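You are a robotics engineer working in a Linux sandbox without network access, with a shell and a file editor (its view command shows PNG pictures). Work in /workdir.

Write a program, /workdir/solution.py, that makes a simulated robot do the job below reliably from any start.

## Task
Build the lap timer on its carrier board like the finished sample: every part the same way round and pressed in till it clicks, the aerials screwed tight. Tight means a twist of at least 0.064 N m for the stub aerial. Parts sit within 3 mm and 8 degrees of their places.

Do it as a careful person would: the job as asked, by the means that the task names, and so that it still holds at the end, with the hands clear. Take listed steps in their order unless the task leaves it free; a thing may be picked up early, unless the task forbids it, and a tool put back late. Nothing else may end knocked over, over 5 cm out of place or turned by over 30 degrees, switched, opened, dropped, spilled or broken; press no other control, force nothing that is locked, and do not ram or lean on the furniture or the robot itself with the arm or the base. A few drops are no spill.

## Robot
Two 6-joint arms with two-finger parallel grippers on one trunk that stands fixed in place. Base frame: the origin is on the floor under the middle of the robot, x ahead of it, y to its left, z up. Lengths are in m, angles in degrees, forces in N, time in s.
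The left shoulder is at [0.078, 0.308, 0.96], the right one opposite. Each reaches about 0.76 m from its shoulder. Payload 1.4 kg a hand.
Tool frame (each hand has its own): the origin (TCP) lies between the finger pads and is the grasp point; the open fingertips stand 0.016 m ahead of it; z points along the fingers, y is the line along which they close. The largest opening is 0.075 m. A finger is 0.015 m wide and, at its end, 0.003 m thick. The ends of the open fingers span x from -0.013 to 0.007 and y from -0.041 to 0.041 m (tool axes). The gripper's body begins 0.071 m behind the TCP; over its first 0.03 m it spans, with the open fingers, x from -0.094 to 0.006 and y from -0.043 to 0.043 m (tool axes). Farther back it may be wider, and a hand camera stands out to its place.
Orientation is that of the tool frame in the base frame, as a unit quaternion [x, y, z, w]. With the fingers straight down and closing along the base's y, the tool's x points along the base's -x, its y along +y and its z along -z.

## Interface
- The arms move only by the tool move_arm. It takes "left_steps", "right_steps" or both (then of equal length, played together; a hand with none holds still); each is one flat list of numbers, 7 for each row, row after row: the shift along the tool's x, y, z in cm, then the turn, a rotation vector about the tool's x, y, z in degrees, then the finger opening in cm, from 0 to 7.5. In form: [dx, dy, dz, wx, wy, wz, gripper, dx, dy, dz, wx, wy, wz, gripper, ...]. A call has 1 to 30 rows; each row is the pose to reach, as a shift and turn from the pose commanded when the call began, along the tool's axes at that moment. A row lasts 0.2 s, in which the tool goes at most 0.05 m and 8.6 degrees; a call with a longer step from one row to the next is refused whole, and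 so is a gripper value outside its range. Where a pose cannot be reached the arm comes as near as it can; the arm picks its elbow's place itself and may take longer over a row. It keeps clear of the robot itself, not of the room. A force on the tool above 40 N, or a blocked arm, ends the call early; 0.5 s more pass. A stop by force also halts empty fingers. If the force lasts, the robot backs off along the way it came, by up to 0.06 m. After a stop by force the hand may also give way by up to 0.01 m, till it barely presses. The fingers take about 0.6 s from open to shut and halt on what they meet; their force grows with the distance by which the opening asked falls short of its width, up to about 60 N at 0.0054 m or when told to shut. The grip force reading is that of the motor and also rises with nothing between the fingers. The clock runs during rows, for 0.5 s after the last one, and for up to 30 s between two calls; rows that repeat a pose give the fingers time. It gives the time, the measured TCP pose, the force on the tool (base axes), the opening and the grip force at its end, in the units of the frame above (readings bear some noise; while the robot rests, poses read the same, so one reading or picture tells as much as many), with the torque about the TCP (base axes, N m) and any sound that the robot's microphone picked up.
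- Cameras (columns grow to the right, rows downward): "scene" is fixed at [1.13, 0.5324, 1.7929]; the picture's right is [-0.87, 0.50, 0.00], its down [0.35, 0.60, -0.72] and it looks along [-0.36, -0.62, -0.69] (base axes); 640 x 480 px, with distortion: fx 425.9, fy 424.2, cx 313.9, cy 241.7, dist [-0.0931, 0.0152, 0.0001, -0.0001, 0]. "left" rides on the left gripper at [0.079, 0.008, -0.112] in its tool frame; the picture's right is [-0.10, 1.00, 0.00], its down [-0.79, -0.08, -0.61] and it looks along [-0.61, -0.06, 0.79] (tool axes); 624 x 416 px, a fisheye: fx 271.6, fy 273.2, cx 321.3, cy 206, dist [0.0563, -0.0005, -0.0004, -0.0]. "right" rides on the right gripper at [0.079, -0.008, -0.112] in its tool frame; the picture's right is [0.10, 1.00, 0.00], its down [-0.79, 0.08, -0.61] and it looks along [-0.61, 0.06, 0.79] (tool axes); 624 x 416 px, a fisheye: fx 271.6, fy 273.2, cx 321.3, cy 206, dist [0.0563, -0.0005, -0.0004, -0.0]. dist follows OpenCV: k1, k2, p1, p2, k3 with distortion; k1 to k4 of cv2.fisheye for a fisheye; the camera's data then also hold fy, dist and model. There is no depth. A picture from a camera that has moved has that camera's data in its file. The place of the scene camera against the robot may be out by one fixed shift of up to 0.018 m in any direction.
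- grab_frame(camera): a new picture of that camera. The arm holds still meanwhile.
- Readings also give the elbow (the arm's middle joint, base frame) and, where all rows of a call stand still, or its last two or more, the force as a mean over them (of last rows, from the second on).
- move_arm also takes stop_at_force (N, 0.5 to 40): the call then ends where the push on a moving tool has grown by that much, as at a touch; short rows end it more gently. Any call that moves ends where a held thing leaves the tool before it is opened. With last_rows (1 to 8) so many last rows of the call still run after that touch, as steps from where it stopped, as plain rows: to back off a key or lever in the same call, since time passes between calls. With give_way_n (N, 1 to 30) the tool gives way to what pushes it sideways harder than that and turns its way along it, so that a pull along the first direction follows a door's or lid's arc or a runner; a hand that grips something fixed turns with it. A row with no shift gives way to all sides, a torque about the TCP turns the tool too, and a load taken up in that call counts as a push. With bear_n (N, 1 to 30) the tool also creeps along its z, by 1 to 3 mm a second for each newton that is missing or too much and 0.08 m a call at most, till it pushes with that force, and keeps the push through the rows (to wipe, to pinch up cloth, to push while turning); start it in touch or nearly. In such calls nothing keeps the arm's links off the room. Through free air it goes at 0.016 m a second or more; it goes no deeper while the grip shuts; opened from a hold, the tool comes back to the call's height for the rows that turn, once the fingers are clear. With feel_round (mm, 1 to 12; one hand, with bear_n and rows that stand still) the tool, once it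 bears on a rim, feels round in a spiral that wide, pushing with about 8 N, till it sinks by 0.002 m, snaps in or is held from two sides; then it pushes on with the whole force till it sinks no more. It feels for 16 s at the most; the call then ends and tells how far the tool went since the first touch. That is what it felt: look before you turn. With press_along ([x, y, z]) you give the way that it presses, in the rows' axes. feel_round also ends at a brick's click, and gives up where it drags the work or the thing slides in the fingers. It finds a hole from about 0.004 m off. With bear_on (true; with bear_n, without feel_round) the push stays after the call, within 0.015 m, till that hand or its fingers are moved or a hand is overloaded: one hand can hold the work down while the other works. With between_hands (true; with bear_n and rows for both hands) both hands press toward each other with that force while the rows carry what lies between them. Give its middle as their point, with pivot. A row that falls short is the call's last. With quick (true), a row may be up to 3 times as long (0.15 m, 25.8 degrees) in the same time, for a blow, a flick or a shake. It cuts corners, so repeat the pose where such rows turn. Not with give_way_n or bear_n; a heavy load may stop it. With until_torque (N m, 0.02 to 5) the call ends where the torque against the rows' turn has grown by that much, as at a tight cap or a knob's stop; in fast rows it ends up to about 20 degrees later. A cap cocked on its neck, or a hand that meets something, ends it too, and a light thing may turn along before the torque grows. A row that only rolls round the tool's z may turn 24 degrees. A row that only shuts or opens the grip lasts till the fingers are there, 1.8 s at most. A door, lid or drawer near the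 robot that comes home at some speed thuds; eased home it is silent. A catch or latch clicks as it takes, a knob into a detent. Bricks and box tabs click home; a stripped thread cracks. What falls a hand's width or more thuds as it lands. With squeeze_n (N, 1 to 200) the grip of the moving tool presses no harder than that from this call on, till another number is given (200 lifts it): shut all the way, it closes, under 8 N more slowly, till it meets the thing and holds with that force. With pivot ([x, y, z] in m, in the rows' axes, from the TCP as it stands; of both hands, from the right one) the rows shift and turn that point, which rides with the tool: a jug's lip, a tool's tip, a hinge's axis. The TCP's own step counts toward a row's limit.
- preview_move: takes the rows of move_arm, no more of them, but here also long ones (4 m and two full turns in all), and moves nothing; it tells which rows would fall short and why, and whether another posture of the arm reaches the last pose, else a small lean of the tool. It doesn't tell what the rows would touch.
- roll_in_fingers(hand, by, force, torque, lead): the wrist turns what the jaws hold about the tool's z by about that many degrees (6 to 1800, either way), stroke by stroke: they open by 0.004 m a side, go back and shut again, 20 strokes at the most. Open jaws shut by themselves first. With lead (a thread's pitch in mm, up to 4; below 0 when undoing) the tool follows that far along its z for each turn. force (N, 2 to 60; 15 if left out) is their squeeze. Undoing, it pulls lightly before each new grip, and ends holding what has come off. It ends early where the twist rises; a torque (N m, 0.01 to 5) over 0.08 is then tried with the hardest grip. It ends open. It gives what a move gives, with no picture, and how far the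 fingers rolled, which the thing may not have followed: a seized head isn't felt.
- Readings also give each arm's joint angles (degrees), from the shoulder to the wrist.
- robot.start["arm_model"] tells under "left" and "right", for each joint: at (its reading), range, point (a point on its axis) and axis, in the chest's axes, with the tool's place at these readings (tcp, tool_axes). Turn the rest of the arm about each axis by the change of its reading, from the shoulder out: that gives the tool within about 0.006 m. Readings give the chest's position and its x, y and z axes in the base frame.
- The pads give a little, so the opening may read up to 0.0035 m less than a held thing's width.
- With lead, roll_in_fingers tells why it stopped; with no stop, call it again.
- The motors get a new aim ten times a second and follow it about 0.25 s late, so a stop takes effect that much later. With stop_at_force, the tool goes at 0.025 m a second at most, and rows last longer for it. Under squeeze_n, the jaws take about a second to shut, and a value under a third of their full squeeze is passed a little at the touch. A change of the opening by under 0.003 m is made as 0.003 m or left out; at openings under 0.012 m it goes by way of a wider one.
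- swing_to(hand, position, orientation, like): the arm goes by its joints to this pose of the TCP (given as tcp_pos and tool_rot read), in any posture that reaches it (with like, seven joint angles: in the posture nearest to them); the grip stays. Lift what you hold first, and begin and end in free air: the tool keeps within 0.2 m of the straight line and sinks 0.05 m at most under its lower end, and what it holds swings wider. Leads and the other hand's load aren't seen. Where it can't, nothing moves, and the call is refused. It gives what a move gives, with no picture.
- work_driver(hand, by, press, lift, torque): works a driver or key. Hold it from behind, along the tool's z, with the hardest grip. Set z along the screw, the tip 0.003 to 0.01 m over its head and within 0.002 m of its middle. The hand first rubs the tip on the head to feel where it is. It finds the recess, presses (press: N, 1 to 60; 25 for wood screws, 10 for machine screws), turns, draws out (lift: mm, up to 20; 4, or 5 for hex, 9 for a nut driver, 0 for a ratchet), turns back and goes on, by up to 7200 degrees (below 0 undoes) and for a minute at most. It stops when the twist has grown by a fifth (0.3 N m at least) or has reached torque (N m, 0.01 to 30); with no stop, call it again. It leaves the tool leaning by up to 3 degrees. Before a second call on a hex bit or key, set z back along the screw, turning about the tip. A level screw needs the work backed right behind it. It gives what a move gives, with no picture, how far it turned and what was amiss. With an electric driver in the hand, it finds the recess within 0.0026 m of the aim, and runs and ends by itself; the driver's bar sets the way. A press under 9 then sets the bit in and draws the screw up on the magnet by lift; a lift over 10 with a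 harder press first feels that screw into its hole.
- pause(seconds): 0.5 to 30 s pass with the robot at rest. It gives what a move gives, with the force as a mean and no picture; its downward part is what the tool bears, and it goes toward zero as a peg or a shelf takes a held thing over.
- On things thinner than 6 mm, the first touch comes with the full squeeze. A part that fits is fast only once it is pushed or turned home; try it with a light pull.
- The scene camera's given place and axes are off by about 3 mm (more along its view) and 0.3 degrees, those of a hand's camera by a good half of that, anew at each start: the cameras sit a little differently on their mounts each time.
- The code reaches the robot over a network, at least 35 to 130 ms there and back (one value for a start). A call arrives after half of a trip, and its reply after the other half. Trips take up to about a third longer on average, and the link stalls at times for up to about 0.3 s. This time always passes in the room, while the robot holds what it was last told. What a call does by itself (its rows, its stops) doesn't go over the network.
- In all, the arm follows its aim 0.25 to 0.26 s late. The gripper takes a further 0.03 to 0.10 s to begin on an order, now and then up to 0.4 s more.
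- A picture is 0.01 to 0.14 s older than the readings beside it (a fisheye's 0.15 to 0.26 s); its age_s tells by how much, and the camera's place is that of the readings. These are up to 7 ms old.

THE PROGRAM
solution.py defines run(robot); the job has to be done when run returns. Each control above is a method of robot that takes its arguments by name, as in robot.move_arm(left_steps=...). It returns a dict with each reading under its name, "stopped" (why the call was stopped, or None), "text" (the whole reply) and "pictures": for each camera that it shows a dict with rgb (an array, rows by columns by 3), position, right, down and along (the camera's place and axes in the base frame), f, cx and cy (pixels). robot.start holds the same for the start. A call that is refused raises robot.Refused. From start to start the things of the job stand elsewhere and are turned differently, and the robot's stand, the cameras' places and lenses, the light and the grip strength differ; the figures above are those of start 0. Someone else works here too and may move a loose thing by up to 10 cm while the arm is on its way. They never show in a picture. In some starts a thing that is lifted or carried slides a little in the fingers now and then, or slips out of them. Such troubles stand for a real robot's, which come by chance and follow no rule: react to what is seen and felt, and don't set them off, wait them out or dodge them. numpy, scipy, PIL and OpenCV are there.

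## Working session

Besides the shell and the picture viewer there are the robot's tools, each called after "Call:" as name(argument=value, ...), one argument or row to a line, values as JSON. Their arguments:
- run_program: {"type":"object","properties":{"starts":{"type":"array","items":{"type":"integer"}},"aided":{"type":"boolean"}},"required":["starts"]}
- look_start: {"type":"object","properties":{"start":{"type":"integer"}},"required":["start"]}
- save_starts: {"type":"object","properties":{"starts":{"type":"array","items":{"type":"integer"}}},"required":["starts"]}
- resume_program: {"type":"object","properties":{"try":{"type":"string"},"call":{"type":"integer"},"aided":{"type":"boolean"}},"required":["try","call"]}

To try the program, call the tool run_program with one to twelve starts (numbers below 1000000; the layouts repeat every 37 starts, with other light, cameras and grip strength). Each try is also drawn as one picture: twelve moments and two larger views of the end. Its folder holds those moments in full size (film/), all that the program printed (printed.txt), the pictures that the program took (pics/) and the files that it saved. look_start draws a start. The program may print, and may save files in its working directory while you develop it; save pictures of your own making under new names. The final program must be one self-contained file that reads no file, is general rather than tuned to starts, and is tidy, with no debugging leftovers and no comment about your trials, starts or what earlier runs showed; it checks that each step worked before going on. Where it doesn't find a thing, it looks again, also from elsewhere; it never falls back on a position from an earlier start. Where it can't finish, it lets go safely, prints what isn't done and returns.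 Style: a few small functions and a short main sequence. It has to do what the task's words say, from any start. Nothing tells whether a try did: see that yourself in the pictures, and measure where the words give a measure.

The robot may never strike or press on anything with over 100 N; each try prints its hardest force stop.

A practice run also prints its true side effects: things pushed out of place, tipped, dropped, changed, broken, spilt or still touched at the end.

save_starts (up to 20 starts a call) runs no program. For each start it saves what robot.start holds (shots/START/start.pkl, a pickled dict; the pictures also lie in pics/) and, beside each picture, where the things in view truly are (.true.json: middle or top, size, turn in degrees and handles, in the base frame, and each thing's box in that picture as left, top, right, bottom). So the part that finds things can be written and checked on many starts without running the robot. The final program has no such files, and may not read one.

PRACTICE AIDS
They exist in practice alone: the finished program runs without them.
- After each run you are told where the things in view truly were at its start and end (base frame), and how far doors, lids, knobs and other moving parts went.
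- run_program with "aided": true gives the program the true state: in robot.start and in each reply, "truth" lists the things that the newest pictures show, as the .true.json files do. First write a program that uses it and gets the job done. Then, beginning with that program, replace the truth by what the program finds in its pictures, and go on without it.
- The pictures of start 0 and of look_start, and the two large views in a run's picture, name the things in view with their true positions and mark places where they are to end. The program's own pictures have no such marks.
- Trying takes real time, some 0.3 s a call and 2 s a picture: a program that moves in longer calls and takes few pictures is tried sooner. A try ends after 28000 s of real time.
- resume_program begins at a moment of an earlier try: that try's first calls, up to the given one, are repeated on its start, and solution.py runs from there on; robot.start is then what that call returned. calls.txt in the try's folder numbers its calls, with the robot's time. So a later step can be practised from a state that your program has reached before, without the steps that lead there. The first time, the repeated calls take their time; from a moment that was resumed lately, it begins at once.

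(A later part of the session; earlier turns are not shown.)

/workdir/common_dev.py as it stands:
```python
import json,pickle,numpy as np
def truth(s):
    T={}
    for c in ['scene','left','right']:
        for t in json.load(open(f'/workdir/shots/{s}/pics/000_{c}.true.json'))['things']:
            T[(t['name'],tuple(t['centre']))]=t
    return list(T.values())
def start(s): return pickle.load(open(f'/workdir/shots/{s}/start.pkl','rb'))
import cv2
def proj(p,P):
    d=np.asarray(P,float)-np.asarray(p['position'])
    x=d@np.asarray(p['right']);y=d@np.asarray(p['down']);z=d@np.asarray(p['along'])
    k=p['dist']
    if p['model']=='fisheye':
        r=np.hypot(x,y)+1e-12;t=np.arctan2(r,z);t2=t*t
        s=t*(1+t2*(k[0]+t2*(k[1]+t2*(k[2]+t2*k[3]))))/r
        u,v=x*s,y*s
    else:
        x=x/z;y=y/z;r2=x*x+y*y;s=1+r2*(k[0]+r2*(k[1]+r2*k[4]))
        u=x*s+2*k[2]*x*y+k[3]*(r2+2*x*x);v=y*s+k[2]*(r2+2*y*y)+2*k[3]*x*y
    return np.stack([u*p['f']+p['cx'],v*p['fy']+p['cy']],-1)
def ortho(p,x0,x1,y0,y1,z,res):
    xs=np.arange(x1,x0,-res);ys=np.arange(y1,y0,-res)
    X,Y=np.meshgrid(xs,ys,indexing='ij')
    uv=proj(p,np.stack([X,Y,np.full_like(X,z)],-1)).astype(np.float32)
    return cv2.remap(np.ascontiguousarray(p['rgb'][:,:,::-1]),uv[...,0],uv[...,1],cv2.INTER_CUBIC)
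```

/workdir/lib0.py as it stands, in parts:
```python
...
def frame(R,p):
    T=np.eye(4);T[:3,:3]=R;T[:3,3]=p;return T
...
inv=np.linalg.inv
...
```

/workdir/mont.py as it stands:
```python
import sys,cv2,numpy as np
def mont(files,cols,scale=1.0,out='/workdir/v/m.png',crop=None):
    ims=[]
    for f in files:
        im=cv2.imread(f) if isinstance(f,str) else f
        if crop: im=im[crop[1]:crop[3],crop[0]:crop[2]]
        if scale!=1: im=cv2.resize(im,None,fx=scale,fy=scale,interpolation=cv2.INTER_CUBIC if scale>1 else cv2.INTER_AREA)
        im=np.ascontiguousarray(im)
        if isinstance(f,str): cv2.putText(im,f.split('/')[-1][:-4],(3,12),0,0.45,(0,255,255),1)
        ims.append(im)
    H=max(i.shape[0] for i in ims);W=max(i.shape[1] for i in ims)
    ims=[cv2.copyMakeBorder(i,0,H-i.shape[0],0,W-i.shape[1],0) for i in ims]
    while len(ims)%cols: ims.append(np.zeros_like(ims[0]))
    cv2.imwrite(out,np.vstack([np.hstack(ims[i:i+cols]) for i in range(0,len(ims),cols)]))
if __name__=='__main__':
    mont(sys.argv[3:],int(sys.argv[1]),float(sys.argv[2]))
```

Call:
run_program(
  starts=[33],
)

```text
start 33: the program ran to its end; ended at 82 s after 83 calls; force stops 0; side effects: none; picture: runs/004_start33/film.png
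truly, at the start (base frame, m): video receiver module middle [0.314, -0.233, 0.771], turned -94.0 degrees; video receiver module middle [0.358, -0.408, 0.774], turned 173.0 degrees; video receiver module middle [0.287, -0.142, 0.768], turned 138.0 degrees; video receiver module middle [0.456, -0.221, 0.768], turned -109.0 degrees; green processor module middle [0.317, -0.06, 0.768], turned 112.0 degrees; purple logger module middle [0.339, -0.112, 0.767], turned 141.0 degrees; blue display module middle [0.481, -0.159, 0.767], turned -42.0 degrees; red power module middle [0.321, -0.528, 0.768], turned -116.0 degrees; round buzzer middle [0.313, -0.37, 0.775], turned -96.0 degrees; yellow fuse middle [0.351, -0.474, 0.766], turned 56.0 degrees; round cell middle [0.388, 0.275, 0.779], turned 176.0 degrees; round cell middle [0.312, 0.124, 0.769], turned -21.0 degrees; stub aerial middle [0.449, 0.167, 0.776], turned 152.0 degrees; stub aerial middle [0.416, 0.173, 0.776], turned 37.0 degrees; stub aerial middle [0.385, 0.182, 0.776], turned 50.0 degrees; stub aerial middle [0.536, 0.223, 0.766], turned -5.0 degrees
truly, at the end (base frame, m): video receiver module middle [0.314, -0.233, 0.771], turned -94.0 degrees; video receiver module middle [0.358, -0.408, 0.774], turned 173.0 degrees; video receiver module middle [0.287, -0.142, 0.768], turned 138.0 degrees; video receiver module middle [0.456, -0.221, 0.768], turned -109.0 degrees; green processor module middle [0.317, -0.06, 0.768], turned 112.0 degrees; purple logger module middle [0.339, -0.112, 0.767], turned 141.0 degrees; blue display module middle [0.481, -0.159, 0.767], turned -42.0 degrees; red power module middle [0.321, -0.528, 0.768], turned -116.0 degrees; round buzzer middle [0.313, -0.37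, 0.775], turned -96.0 degrees; yellow fuse middle [0.351, -0.474, 0.766], turned 56.0 degrees; round cell middle [0.388, 0.275, 0.779], turned 176.0 degrees; round cell middle [0.312, 0.124, 0.769], turned -21.0 degrees; stub aerial middle [0.449, 0.167, 0.776], turned 152.0 degrees; stub aerial middle [0.416, 0.173, 0.776], turned 37.0 degrees; stub aerial middle [0.385, 0.182, 0.776], turned 50.0 degrees; stub aerial middle [0.536, 0.223, 0.766], turned -5.0 degrees
0.0009 -0.0042] [-0.4  0.5  0.3] F=[1.6, -2.1, -1.0] M=[0.01, 0.01, -0.01] w=0.075 gf=0.1 
 t=54.0 p=[0.4122, 0.0501, 0.8082] err=[-0.0018 -0.0019 -0.0018] [-0.3  0.5  0.1] F=[2.3, -2.2, -1.3] M=[0.03, -0.03, 0.03] w=0.075 gf=0.1 
 t=55.4 p=[0.4716, 0.0316, 0.8113] err=[-0.0024 -0.0004  0.0013] [ 0.   0.8 -0.4] F=[-1.2, 1.3, 1.1] M=[-0.01, -0.01, 0.02] w=0.075 gf=0.0 
 t=57.7 p=[0.4718, 0.03, 0.8109] err=[-0.0022 -0.002   0.0009] [ 0.3  0.  -0.1] F=[-3.2, 1.1, 0.6] M=[-0.03, 0.01, -0.01] w=0.075 gf=0.0 
 t=59.7 p=[0.4841, 0.0009, 0.8121] err=[ 0.0001 -0.0011  0.0021] [ 0.1 -0.2 -0.1] F=[-1.4, 1.2, 0.0] M=[0.02, 0.01, 0.04] w=0.075 gf=0.1 
 t=60.9 p=[0.4214, 0.0003, 0.8068] err=[-0.0026 -0.0017 -0.0032] [0.7 0.1 0.3] F=[2.2, -3.1, -0.1] M=[-0.04, 0.0, -0.04] w=0.075 gf=0.0 
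 t=62.4 p=[0.423, 0.0803, 0.8085] err=[-0.001  -0.0017 -0.0015] [0.6 0.  0.2] F=[7.4, -5.6, -2.0] M=[0.05, 0.03, -0.03] w=0.075 gf=0.1 
 t=63.8 p=[0.4917, 0.0794, 0.8112] err=[-0.0023 -0.0026  0.0012] [0.2 0.1 0.1] F=[-10.4, 6.2, -0.3] M=[-0.02, -0.07, -0.03] w=0.075 gf=0.0 
 t=65.8 p=[0.4721, 0.0717, 0.8061] err=[-0.0019 -0.0003 -0.0039] [ 0.7 -0.3 -0.1] F=[2.5, -2.1, -1.0] M=[0.04, 0.01, 0.0] w=0.075 gf=0.0 
 t=68.9 p=[0.4723, 0.0695, 0.8286] err=[-0.0017 -0.0025 -0.0014] [0.4 0.  0.5] F=[4.0, -2.9, 0.1] M=[0.06, -0.01, -0.03] w=0.075 gf=0.1 
 t=72.9 p=[0.4718, 0.0703, 0.8076] err=[-0.0022 -0.0017 -0.0024] [-0.7  0.6  0.3] F=[4.1, -3.1, -1.1] M=[0.03, 0.04, 0.02] w=0.075 gf=0.0 
 t=74.8 p=[0.4814, 0.0706, 0.8067] err=[-0.0026 -0.0014 -0.0033] [-0.6  0.1  0.6] F=[3.5, -0.9, -0.2] M=[0.01, 0.0, 0.01] w=0.075 gf=0.0 
 t=76.2 p=[0.412, 0.0709, 0.808] err=[-0.002  -0.0011 -0.002 ] [-0.7 -0.1  0.2] F=[3.5, -1.0, -0.9] M=[0.03, -0.03, 0.0] w=0.075 gf=0.1 
 t=79.5 p=[0.4448, 0.0807, 0.8613] err=[ 0.0008 -0.0013  0.0013] [ 0.2  0.1 -0.2] F=[8.5, -5.4, 1.2] M=[0.05, 0.1, -0.03] w=0.075 gf=0.1 
 t=80.9 p=[0.4728, 0.1357, 0.8223] err=[-0.0012 -0.0013  0.0023] [0.  0.2 0. ] F=[0.4, -0.4, 0.2] M=[0.04, 0.01, 0.05] w=0.0 gf=41.6 
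 t=82.1 p=[0.4716, 0.1362, 0.817] err=[-0.0024 -0.0008  0.057 ] [-0.2  0.5  0. ] F=[2.0, -1.1, -0.4] M=[-0.01, 0.02, 0.01] w=0.0 gf=41.9 {'stopped': "stopped in row 2 (left hand): the force on the tool changed by as much as was asked; the commanded pose now lies on the row's line, as far along as the tool got", 'stopped in row 2 (left hand)': "the force on the tool changed by as much as was asked; the commanded pose now lies on the row's line, as far along as the tool got"}
```

```bash
cd /workdir; grep skip runs/004_start33/printed.txt | cut -c1-120; python3 - <<'E'
import pickle,cv2
from mont import mont
L=pickle.load(open('runs/004_start33/log.pkl','rb'))
print(len(L))
mont([L[i]['pic']['rgb'][:,:,::-1] for i in (1,5,8,11,13,15)],2,1.75,crop=(40,0,590,290))
E
```

```text
skip right -0.04 0.06 0 -20 [ 28.689   77.5645  13.7608 106.3824  80.5499  27.2136] -0.002548731669799187
skip right -0.06 0.02 0 -20 [33.7386 76.7184 26.7248 93.3963 79.0496 32.1129] 0.003298417499357109
skip right -0.04 0.08 0 -30 [ 25.5085  85.9349  13.7608 107.827   77.5656  22.4519] -0.014797360541872862
skip right 0.05 0.06 0 0 [26.852  80.0694 13.7608 86.1698 90.     26.852 ] -0.007373772034566128
skip left -0.04 0.06 0 -20 [ 28.2886  77.5235  13.7608 106.4864  80.6719  26.8272] -0.0007560651871308943
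skip left -0.06 0.02 0 -20 [33.3616 74.9118 30.3706 91.6266 79.159  31.7455] 0.005410756715721554
skip left -0.04 0.08 0 -30 [ 25.1059  85.9275  13.7608 107.9125  77.7518  22.0866] -0.013177642213711871
skip left 0.05 0.06 0 0 [26.4691 80.0354 13.7608 86.2038 90.     26.4691] -0.005605930449389285
40
```

View /workdir/v/m.png

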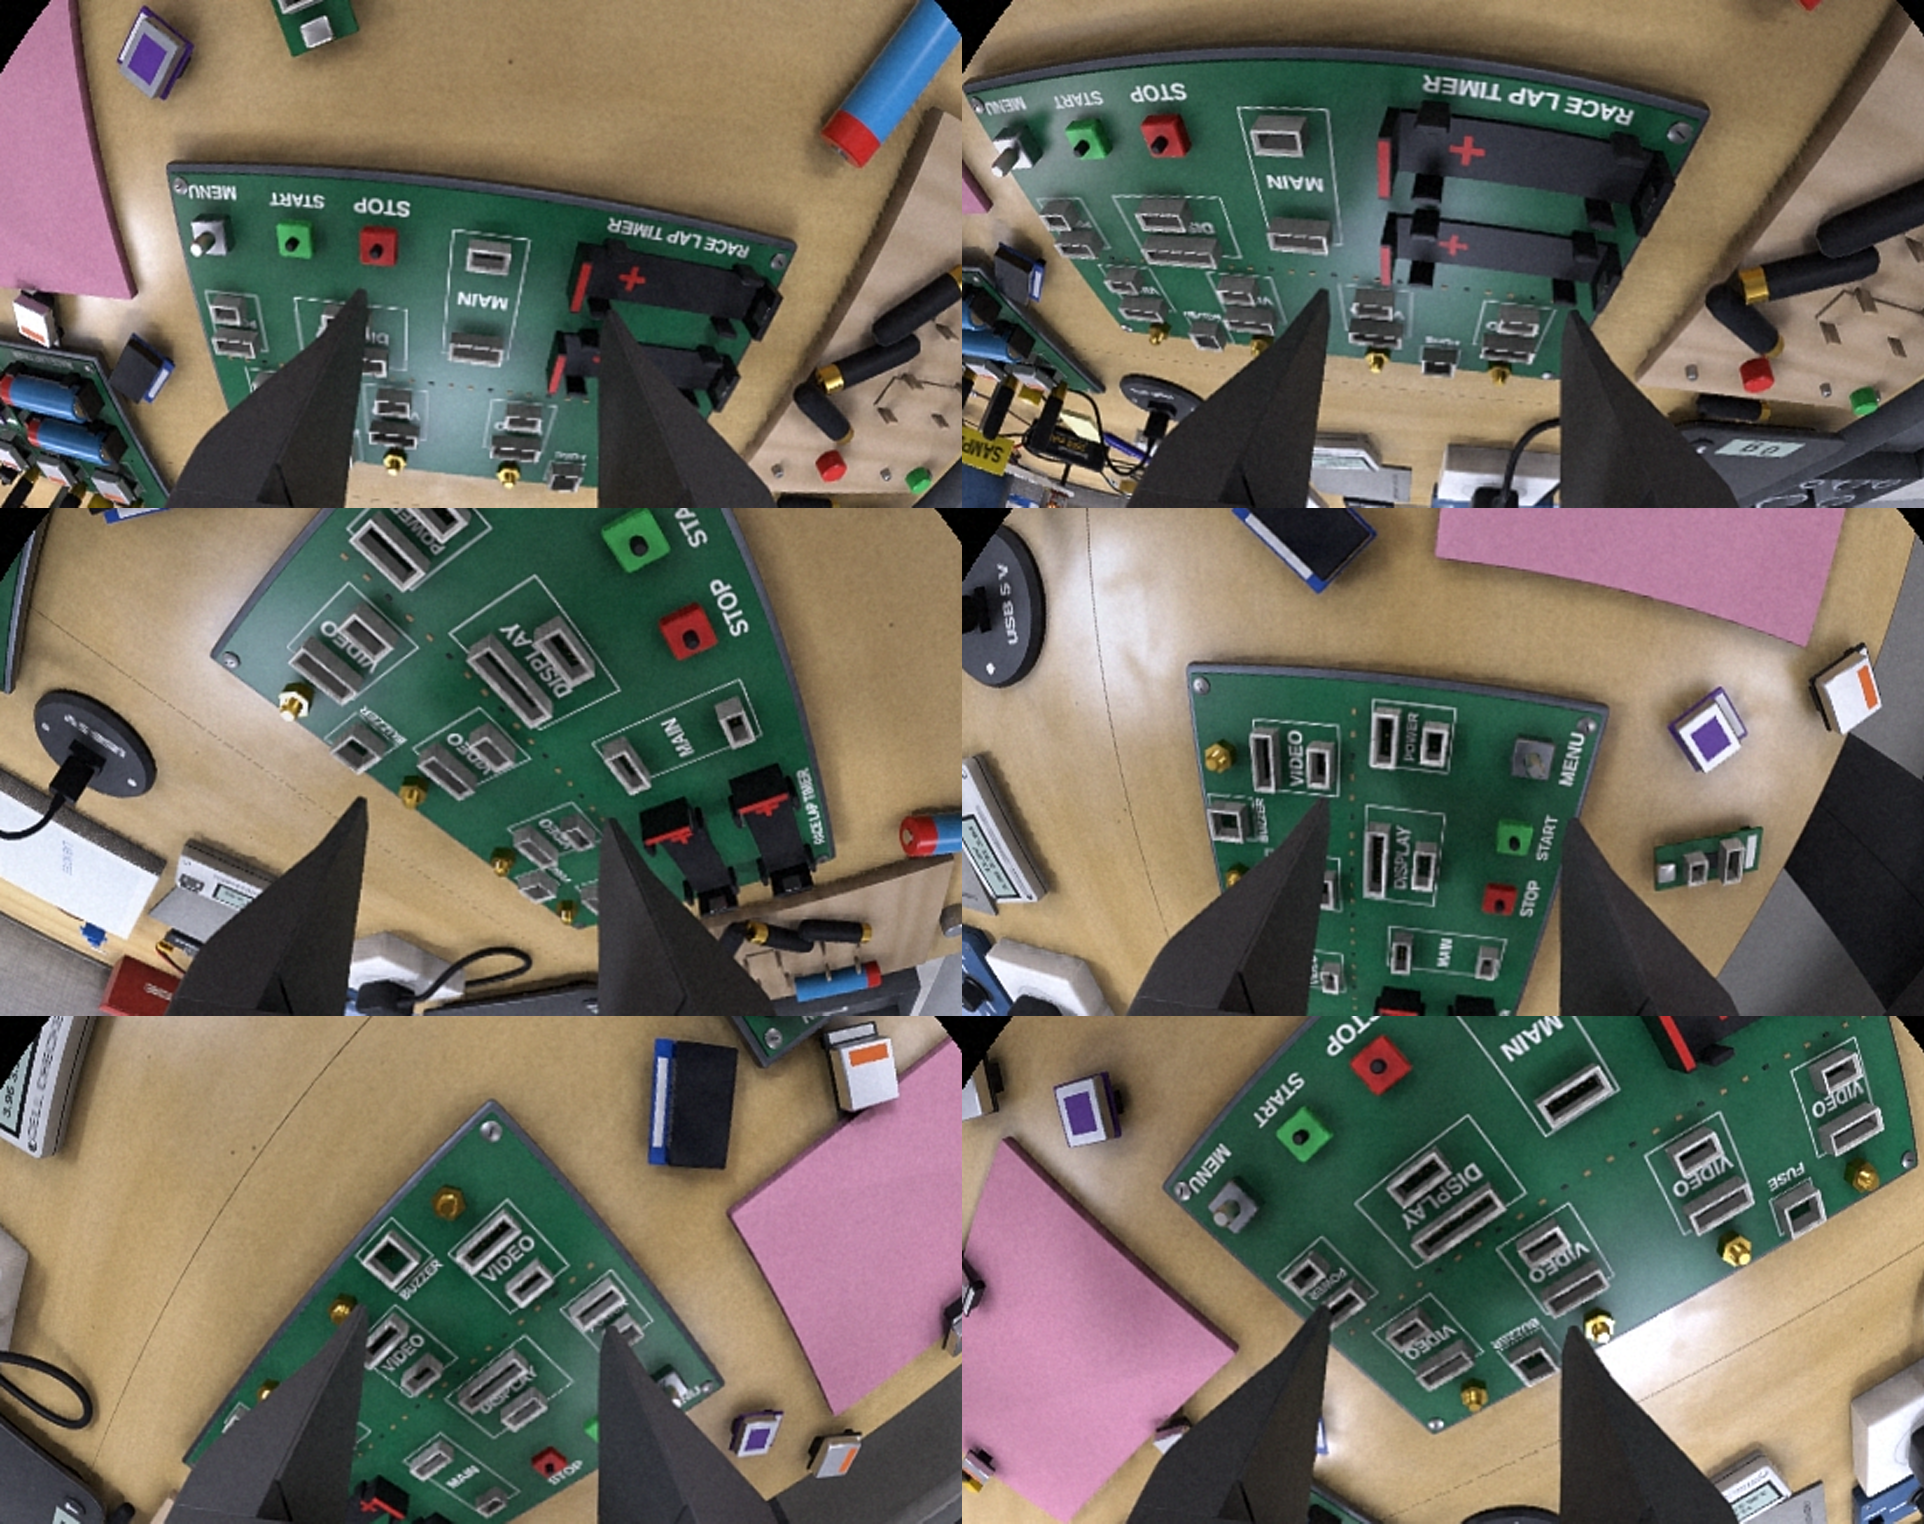

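```bash
cd /workdir; cat > pg.py <<'E'
# planar photogrammetry of the board
from common_dev import *
from lib0 import *
from scipy.optimize import least_squares
def camT(p):
    R=np.stack([p['right'],p['down'],p['along']],1);u,_,vt=np.linalg.svd(R);return frame(u@vt,p['position'])
K=(271.6,273.2,321.3,206.0);DK=(0.0563,-0.0005,-0.0004,0)
def prj(T,P):
    d=(P-T[:3,3])@T[:3,:3];r=np.hypot(d[...,0],d[...,1])+1e-12;t=np.arctan2(r,d[...,2]);t2=t*t
    s=t*(1+t2*(DK[0]+t2*(DK[1]+t2*DK[2])))/r
    return np.stack([d[...,0]*s*K[0]+K[2],d[...,1]*s*K[1]+K[3]],-1)
def grid(res,X=.09,Y=.13,z=0):
    xs=np.arange(X,-X,-res);ys=np.arange(Y,-Y,-res);A,B=np.meshgrid(xs,ys,indexing='ij');return np.stack([A,B,A*0+z],-1)
def orth(im,T,G):
    uv=prj(T,G).astype(np.float32);return cv2.remap(im,uv[...,0],uv[...,1],cv2.INTER_CUBIC)
def nudge(T,x): return frame(Rot.from_rotvec(x[3:]).as_matrix(),x[:3])@T
E
python3 - <<'E'
from pg import *
from mont import mont
L=pickle.load(open('runs/004_start33/log.pkl','rb'))
B=frame(np.eye(3),[.444,.002,.766])
G=grid(.0006,.1,.14)
ims=[]
for i in (0,1,5,11,12,18,19,22,30,31,35,37):
    p=L[i]['pic'];im=orth(np.ascontiguousarray(p['rgb'][:,:,::-1]),inv(B)@camT(p),G);cv2.putText(im,str(i),(3,15),0,.6,(0,255,255),2);ims.append(im)
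mont(ims,4,1)
E
```

```text
(no output)
```

View /workdir/v/m.png

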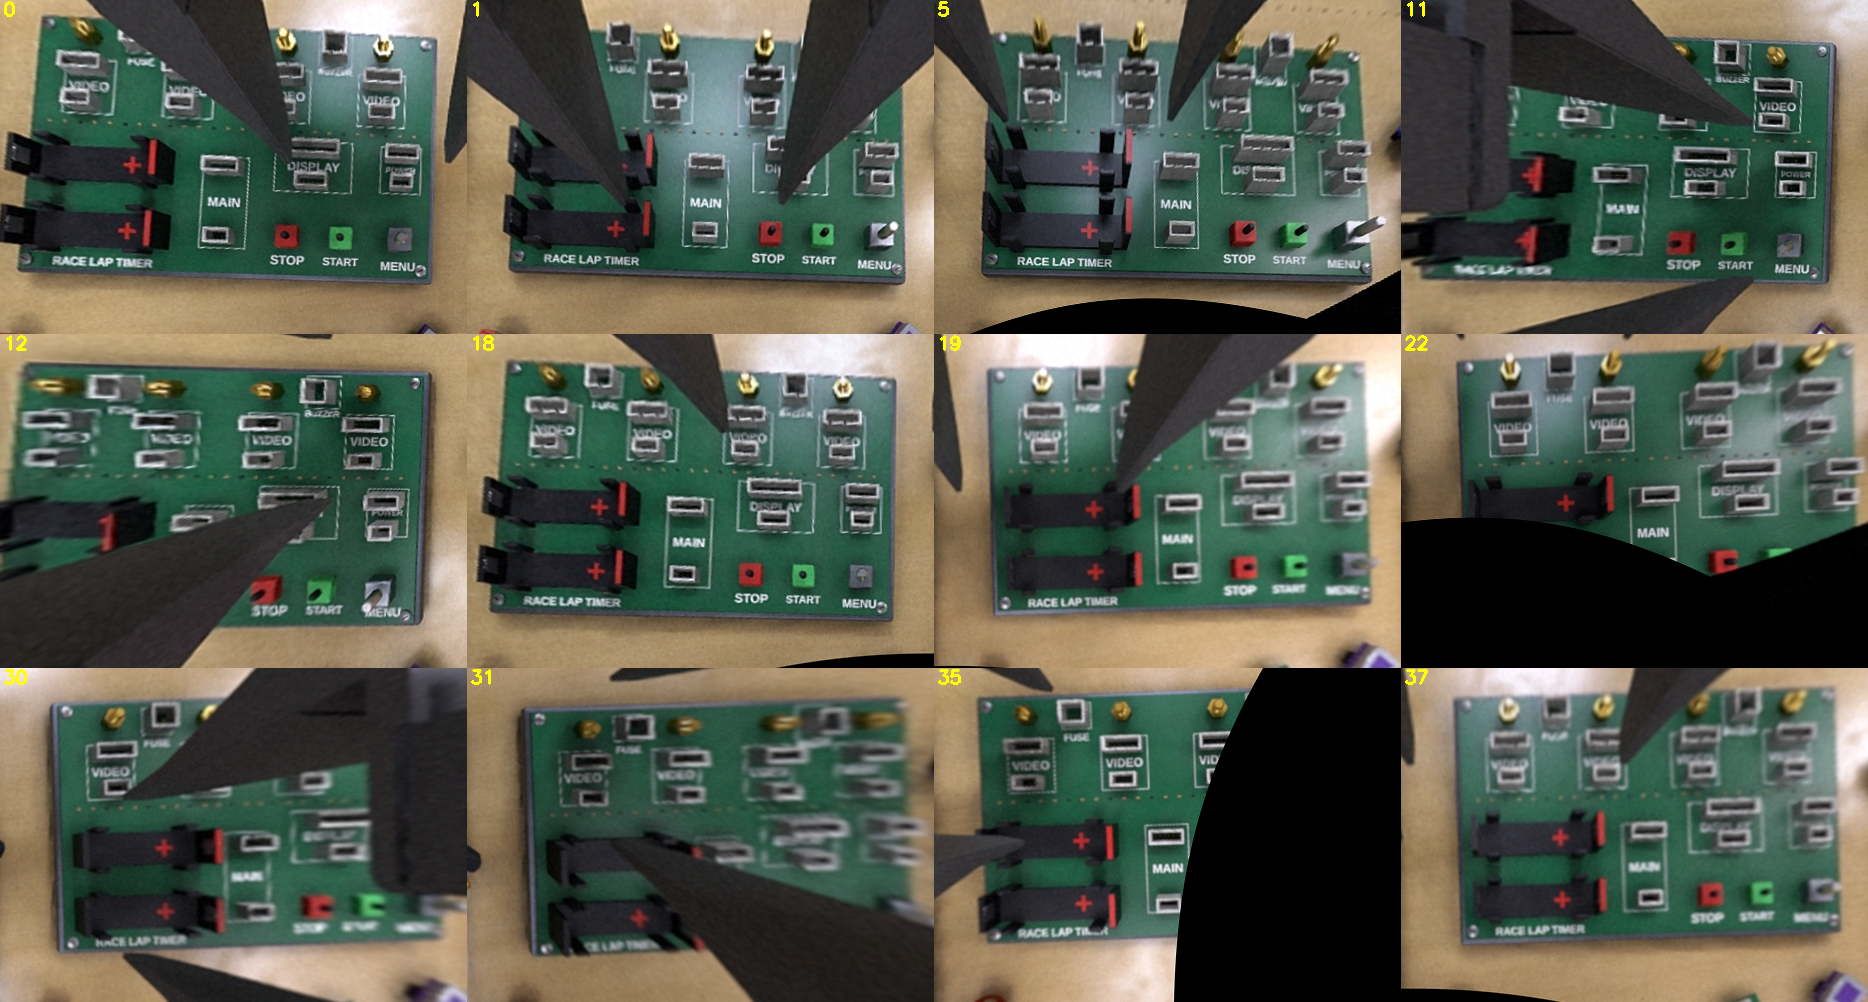

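```bash
cd /workdir; python3 - <<'E'
from pg import *
from mont import mont
L=pickle.load(open('runs/004_start33/log.pkl','rb'))
B=frame(np.eye(3),[.444,.002,.766])
p=L[18]['pic'];T0=inv(B)@camT(p)
px=np.array([(505,360),(896,373),(893,616),(490,607)])-[467,334]
P=np.stack([.1-px[:,1]*.0006,.14-px[:,0]*.0006,0*px[:,0]],1)
uv=prj(T0,P)
def C(w): return np.array([[w,.115,0],[w,-.115,0],[-w,-.115,0],[-w,.115,0]])
r=least_squares(lambda x:(prj(nudge(T0,x[:6]),C(x[6]))-uv).ravel(),[0]*6+[.075]);print(r.x,r.fun)
r=least_squares(lambda x:(prj(nudge(T0,x[:6]),C(.074))-uv).ravel(),[0]*6);print(r.x,r.fun)
T=nudge(T0,r.x)
res=.00014
im=orth(np.ascontiguousarray(p['rgb'][:,:,::-1]),T,grid(res,.085,.13))
for k in range(-12,13):
    j=int((.13-k*.01)/res);cv2.line(im,(j,0),(j,im.shape[0]),(0,200,200) if k%5==0 else (90,90,0),1);cv2.putText(im,str(k*10),(j+2,12),0,.45,(0,255,255),1)
for k in range(-8,9):
    i=int((.085-k*.01)/res);cv2.line(im,(0,i),(im.shape[1],i),(0,200,200) if k%5==0 else (90,90,0),1);cv2.putText(im,str(k*10),(2,i-2),0,.45,(0,255,255),1)
cv2.imwrite('v/m.png',im);print(T)
E
```

```text
[-0.0054  0.0009 -0.0059 -0.0172 -0.0398  0.0202  0.0727] [-0.0483 -0.0019 -0.2099 -0.0245  0.1432  0.135   0.1028 -0.1309]
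[-0.0063  0.0009 -0.0047 -0.0257 -0.0497  0.0172] [-1.0755  0.5679  0.4534  0.1405  0.0789  0.0278  0.462  -0.7319]
[[-0.1152  0.7553  0.6451 -0.093 ]
 [ 0.9929  0.1067  0.0524 -0.0827]
 [-0.0292  0.6466 -0.7623  0.1995]
 [ 0.      0.      0.      1.    ]]
```

View /workdir/v/m.png

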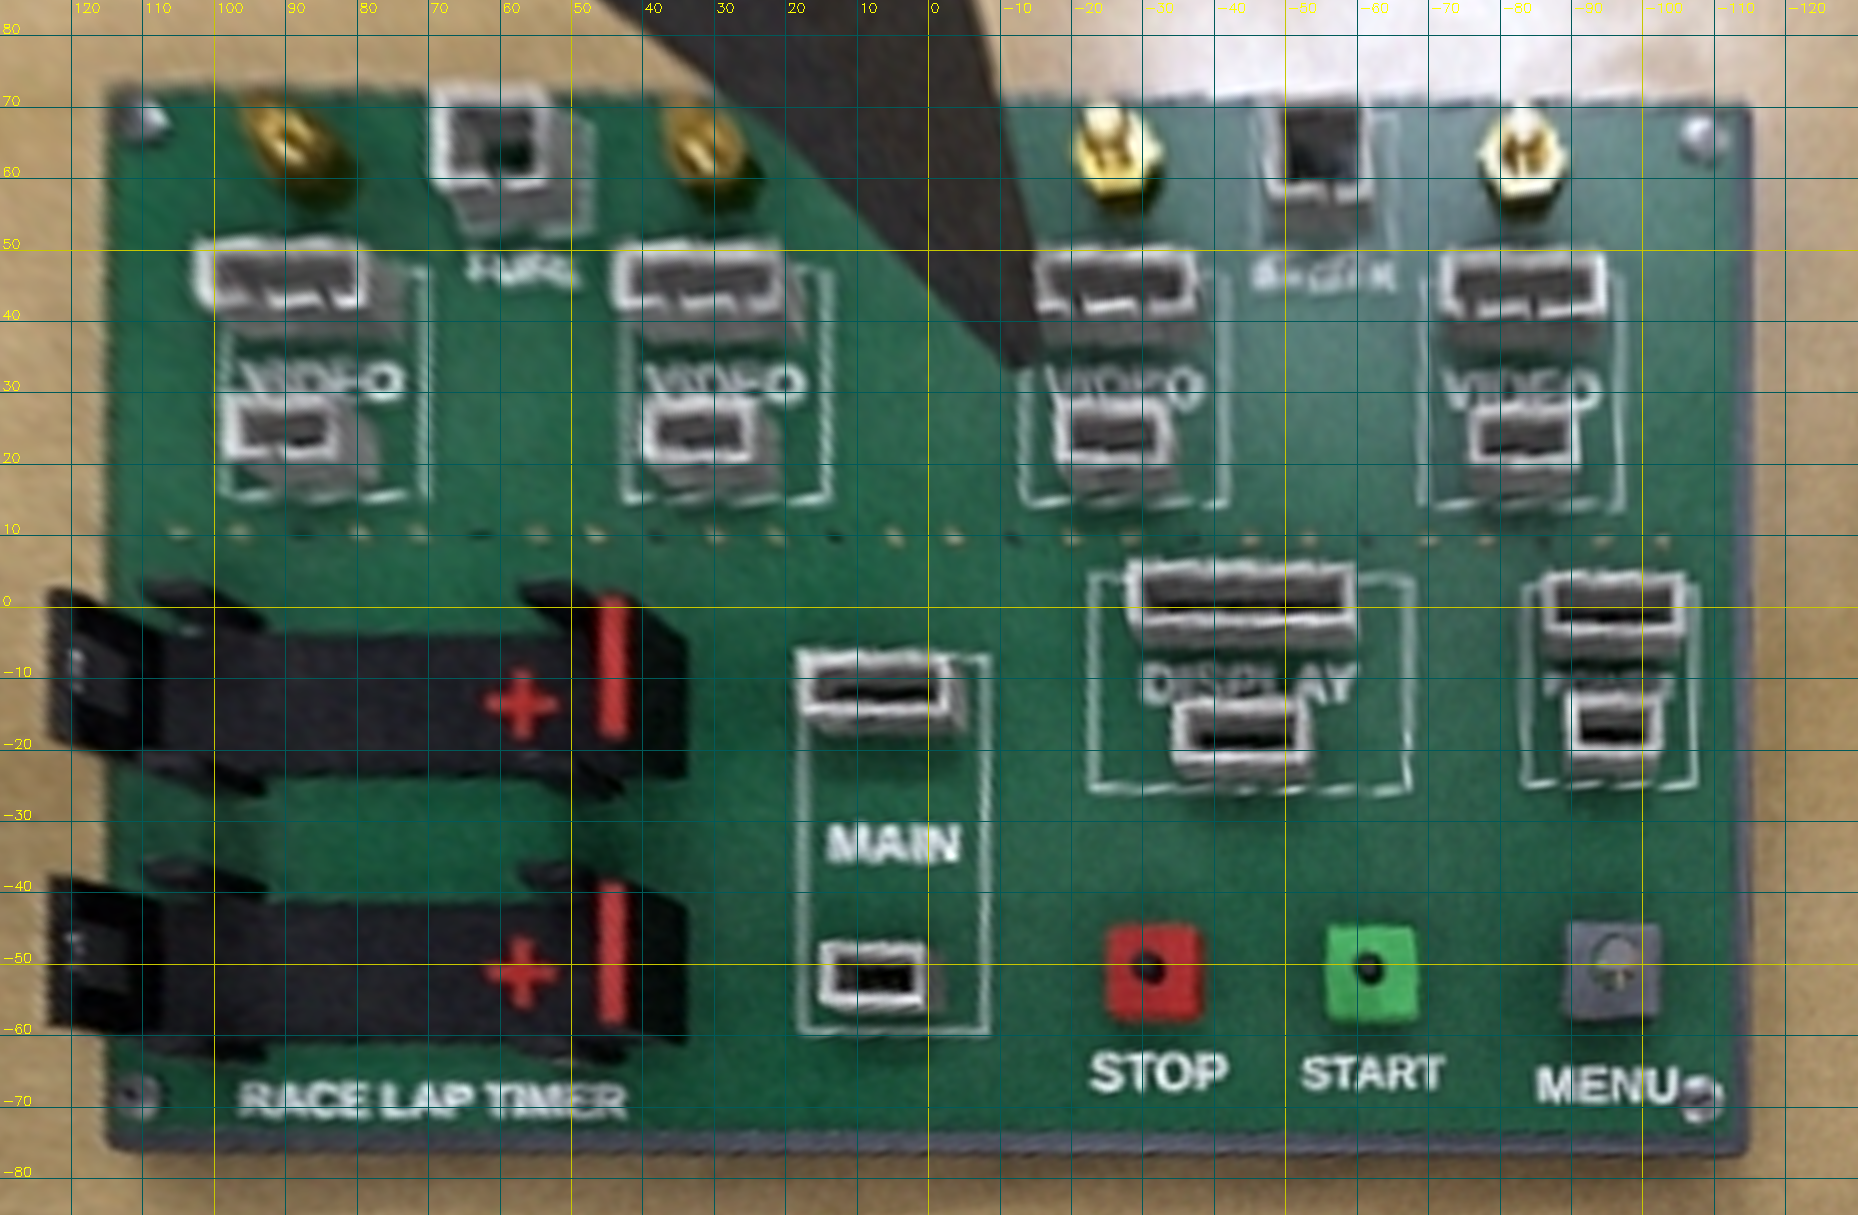

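```bash
cd /workdir; cat > vis.py <<'E'
import numpy as np, cv2
from scipy.spatial.transform import Rotation as Rot
cv2.setNumThreads(1)
inv=np.linalg.inv
F32=np.float32
def rot(axis,deg): return Rot.from_euler(axis,deg,degrees=True).as_matrix()
def frame(R=np.eye(3),p=(0,0,0)):
    T=np.eye(4);T[:3,:3]=R;T[:3,3]=p;return T
def step(x): return frame(Rot.from_rotvec(x[3:]).as_matrix(),x[:3])
def gap(A,B):
    D=inv(A)@B;return np.r_[D[:3,3],Rot.from_matrix(D[:3,:3]).as_rotvec()]
def put(T,P): return np.asarray(P)@T[:3,:3].T+T[:3,3]
def blur(a,s): return cv2.GaussianBlur(a,(0,0),s)
class Lens:
    def __init__(s,p):
        s.f=np.array([p['f'],p['fy']]);s.c=np.array([p['cx'],p['cy']]);s.k=p['dist'];s.h,s.w=p['rgb'].shape[:2]
        px=np.stack(np.meshgrid(np.arange(s.w),np.arange(s.h)),-1)
        sub=np.array([[-1,-3],[3,-1],[1,3],[-3,1]])/8
        s.rays=np.ascontiguousarray(np.moveaxis(s.ray(px[:,:,None]+sub),-1,0),F32)
        s.ok=np.linalg.norm((px-s.c)/s.f,axis=-1)<1.15
    def bend(s,t):
        k=s.k;t2=t*t;return t*(1+t2*(k[0]+t2*(k[1]+t2*(k[2]+t2*k[3]))))
    def pixel(s,P):
        r=np.hypot(P[...,0],P[...,1])+1e-12
        return P[...,:2]*(s.bend(np.arctan2(r,P[...,2]))/r)[...,None]*s.f+s.c
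    def ray(s,px):
        u=(np.asarray(px)-s.c)/s.f;r=np.linalg.norm(u,axis=-1,keepdims=True)+1e-12
        ts=np.linspace(0,1.6,3000);t=np.interp(r,s.bend(ts),ts)
        return np.concatenate([u/r*np.sin(t),np.cos(t)],-1)
def prism(poly,z0,z1,side,top=None,T=None,bottom=None):
    a=np.array(poly,float);b=np.roll(a,-1,0);n=(b-a)[:,::-1]*[1,-1];n/=np.linalg.norm(n,axis=1,keepdims=True)
    N=np.r_[[[0,0,1],[0,0,-1]],np.c_[n,0*n[:,0]]];d=np.r_[z1,-z0,(n*a).sum(1)]/1000
    if np.ptp(a,axis=0).max()>30: a=np.concatenate([a+(b-a)*u for u in np.arange(0,1,.1)])
    V=np.r_[np.c_[a,0*a[:,0]+z0],np.c_[a,0*a[:,0]+z1]]/1000
    C=np.array([top or side,bottom or side]+[side]*len(n),F32)
    return moved((N,d,V,C),T) if T is not None else (N,d,V,C)
def moved(s,T):
    N=s[0]@T[:3,:3].T;return N,s[1]+N@T[:3,3],put(T,s[2]),s[3]
def box(x,y,sx,sy,*a,**k): return prism(np.array([[1,1],[-1,1],[-1,-1],[1,-1]])*[sx/2,sy/2]+[x,y],*a,**k)
def rod(x,y,d,*a,n=14,ph=0,**k):
    t=(np.arange(n)+ph)*2*np.pi/n;return prism(np.c_[np.cos(t),np.sin(t)]*d/2+[x,y],*a,**k)
def cast(lens,bodies,roi):
    """bodies: [(solids, pose in the camera)]; gives face index and inverse range per sample, and the faces' data"""
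    x0,y0,x1,y1=roi;rays=lens.rays[:,y0:y1,x0:x1]
    face=np.zeros(rays.shape[1:],np.int32);near=np.zeros(rays.shape[1:],F32);k=1;cols=[np.zeros((1,3),F32)];own=[[-1]];nor=[np.zeros((1,3))]
    for b,(solids,T) in enumerate(bodies):
        R=T[:3,:3];o=-R.T@T[:3,3]
        st=np.cumsum([0]+[len(s[2]) for s in solids[:-1]])
        px=lens.pixel(put(T,np.concatenate([s[2] for s in solids])))-[x0,y0]
        lo=np.maximum(np.minimum.reduceat(px,st)-1,0).astype(int);hi=np.minimum(np.maximum.reduceat(px,st)+2.5,[x1-x0,y1-y0]).astype(int)
        for (N,d,V,C),(a,c),(e,g) in zip(solids,lo,hi):
            if e>a and g>c:
                m=d-N@o;ent=np.flatnonzero(m<0)
                if len(ent):
                    S=((N@R.T)/m[:,None]).astype(F32)@rays[:,c:g,a:e].reshape(3,-1)
                    Se=S[ent];sin=Se.min(0);nv=near[c:g,a:e]
                    hit=(sin>S[m>=0].max(0))&(sin>nv.ravel());h3=hit.reshape(nv.shape)
                    nv[h3]=sin[hit];face[c:g,a:e][h3]=k+ent[Se[:,hit].argmin(0)]
            k+=len(d);cols.append(C);own.append([b]*len(d));nor.append(N)
    return face,near,np.concatenate(cols),np.concatenate(own),np.concatenate(nor)
def bounds(lens,solids,T,pad):
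    px=lens.pixel(put(T,np.concatenate([s[2] for s in solids])))
    a=np.clip(px.min(0)-pad,0,[lens.w-8,lens.h-8]).astype(int);b=np.clip(px.max(0)+pad,a+8,[lens.w,lens.h]).astype(int)
    return a[0],a[1],b[0],b[1]
def mean4(a): return (a[:,:,0]+a[:,:,1]+a[:,:,2]+a[:,:,3])*F32(.25)
E
cat > bmodel.py <<'E'
from vis import *
PCB=(38,100,62);BASE=(68,70,84);RIM=(190,188,186);WALL=(112,110,110);HOLE=(45,45,45);SILK=(190,205,200);BLK=(34,32,38);RED=(175,42,42);GRN=(60,160,70);GOLD=(170,135,45);GREY=(100,98,108)
G0=dict(px=146,py=228,bx=150,by=232,pt=1.6,bt=6,sh=7,wall=1.4,sw=8,rx=30,ry=28,rd=10,rl=22,rs=14,ax=60,mx=-34,my=4,md=18.5,ml=20,ms=14,dx=-11,dy=-45,dd=9,dl=32,ds=18,
 wx=-11,wy=-96,wd=8,wl=19,ws=12,fx=60,fy=56,fsx=12,fsy=14,fh=9,zx=60,zy=-56,zs=13,zh=7,kx=-52,ky1=-34,ky2=-64,ky3=-96,bs=13,bh=4,std=4,sth=10,eh=7,es=13,sd=6,shh=20,
 c1=-15,c2=-52,cy=70,cw=20,cl=74,cf=2,ch=16,ce=3.5,kw=8,kt=2,ko=11,kh=14,kd=23,hd=11,hh=4,ad=6,ah=12,sx=67.5,sy=109,plus=-15)
def socket(x,y,sx,sy,h,w):
    return [box(x+s*(sx-w)/2,y,w,sy,0,h,WALL,RIM) for s in(1,-1)]+[box(x,y+s*(sy-w)/2,sx-2*w,w,0,h,WALL,RIM) for s in(1,-1)]+[box(x,y,sx-w,sy-w,0,.3,HOLE)]
def outline(x,y,sx,sy,w=.7):
    return [box(x+s*sx/2,y,w,sy,0,.05,SILK) for s in(1,-1)]+[box(x,y+s*sy/2,sx,w,0,.05,SILK) for s in(1,-1)]
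TEXT=(115,150,132)
def board(g):
    class G:pass
    G.__dict__;g=type('g',(),g)
    S=[box(0,0,g.px,g.py,-g.pt,0,PCB),box(0,0,g.bx,g.by,-g.pt-g.bt,-g.pt,BASE)]
    def pair(x,y,d,l,s): return socket(x+d,y,g.sw,l,g.sh,g.wall)+socket(x-d,y,g.sw,s,g.sh,g.wall)
    for k in(-3,-1,1,3):
        S+=pair(g.rx,k*g.ry,g.rd,g.rl,g.rs)+outline(g.rx,k*g.ry,32,28)+[rod(g.ax,k*g.ry,g.hd,0,g.hh,GOLD,n=6,ph=.5),rod(g.ax,k*g.ry,g.ad,0,g.ah,GOLD,n=10),box(g.rx,k*g.ry,5,22,0,.05,TEXT)]
    S+=pair(g.mx,g.my,g.md,g.ml,g.ms)+outline(g.mx,g.my,52,26)+pair(g.dx,g.dy,g.dd,g.dl,g.ds)+outline(g.dx,g.dy,30,44)+pair(g.wx,g.wy,g.wd,g.wl,g.ws)+outline(g.wx,g.wy,28,24)
    S+=socket(g.fx,g.fy,g.fsx,g.fsy,g.fh,g.wall)+socket(g.zx,g.zy,g.zs,g.zs,g.zh,g.wall)
    for y,c in((g.ky1,RED),(g.ky2,GRN)): S+=[box(g.kx,y,g.bs,g.bs,0,g.bh,c),rod(g.kx,y,g.std,0,g.sth,BLK,n=8)]
    S+=[box(g.kx,g.ky3,g.es,g.es,0,g.eh,GREY),rod(g.kx,g.ky3,g.sd,0,g.shh,WALL,n=10)]
    for x in(g.c1,g.c2):
        S+=[box(x,g.cy,g.cw,g.cl,0,g.cf,BLK),box(x,g.cy-(g.cl-g.ce)/2,g.cw,g.ce,0,g.ch,BLK,RED),box(x,g.cy+(g.cl-g.ce)/2,g.cw,g.ce,0,g.ch,BLK)]
        S+=[box(x+a*g.ko,g.cy+b*g.kd,g.kt,g.kw,0,g.kh,BLK) for a in(1,-1) for b in(1,-1)]
        S+=[box(x,g.cy+g.plus,2.4,10,0,g.cf+.1,RED),box(x,g.cy+g.plus,10,2.4,0,g.cf+.1,RED)]
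    S+=[rod(a*g.sx,b*g.sy,6,0,1.5,WALL,n=8) for a in(1,-1) for b in(1,-1)]
    for x,y,sx,sy in [(g.mx,g.my,5,18),(g.dx,g.dy,5,30),(g.wx,g.wy,3.5,18),(46,56,4,15),(46,-56,3.5,20),(-65,-33,5,19),(-65,-63,4.5,20),(-67,-95,5,20),(-69,69,4.5,54)]: S.append(box(x,y,sx,sy,0,.05,TEXT))
    return S
E
cat > t1.py <<'E'
from pg import *
from vis import *
from bmodel import *
from mont import mont
L=pickle.load(open('runs/004_start33/log.pkl','rb'))
p=L[18]['pic'];lens=Lens(p)
T=np.array([[-0.1152,0.7553,0.6451,-0.093],[0.9929,0.1067,0.0524,-0.0827],[-0.0292,0.6466,-0.7623,0.1995],[0,0,0,1]])
S=board(G0);print(len(S))
t=time.time();roi=bounds(lens,S,inv(T),8);face,near,cols,own,nor=cast(lens,[(S,inv(T))],roi);print(time.time()-t,roi)
R=mean4(cols[face]).astype(np.uint8)
x0,y0,x1,y1=roi
# gripper masks
A=np.stack([l['pic']['rgb'] for l in L[:19]]).astype(float)
m=np.median(A,0).astype(np.uint8)
mont([R[:,:,::-1],p['rgb'][y0:y1,x0:x1,::-1]],2,3)
E
python3 t1.py
```

```text
159
0.017285823822021484 (np.int64(265), np.int64(21), np.int64(561), np.int64(230))
```

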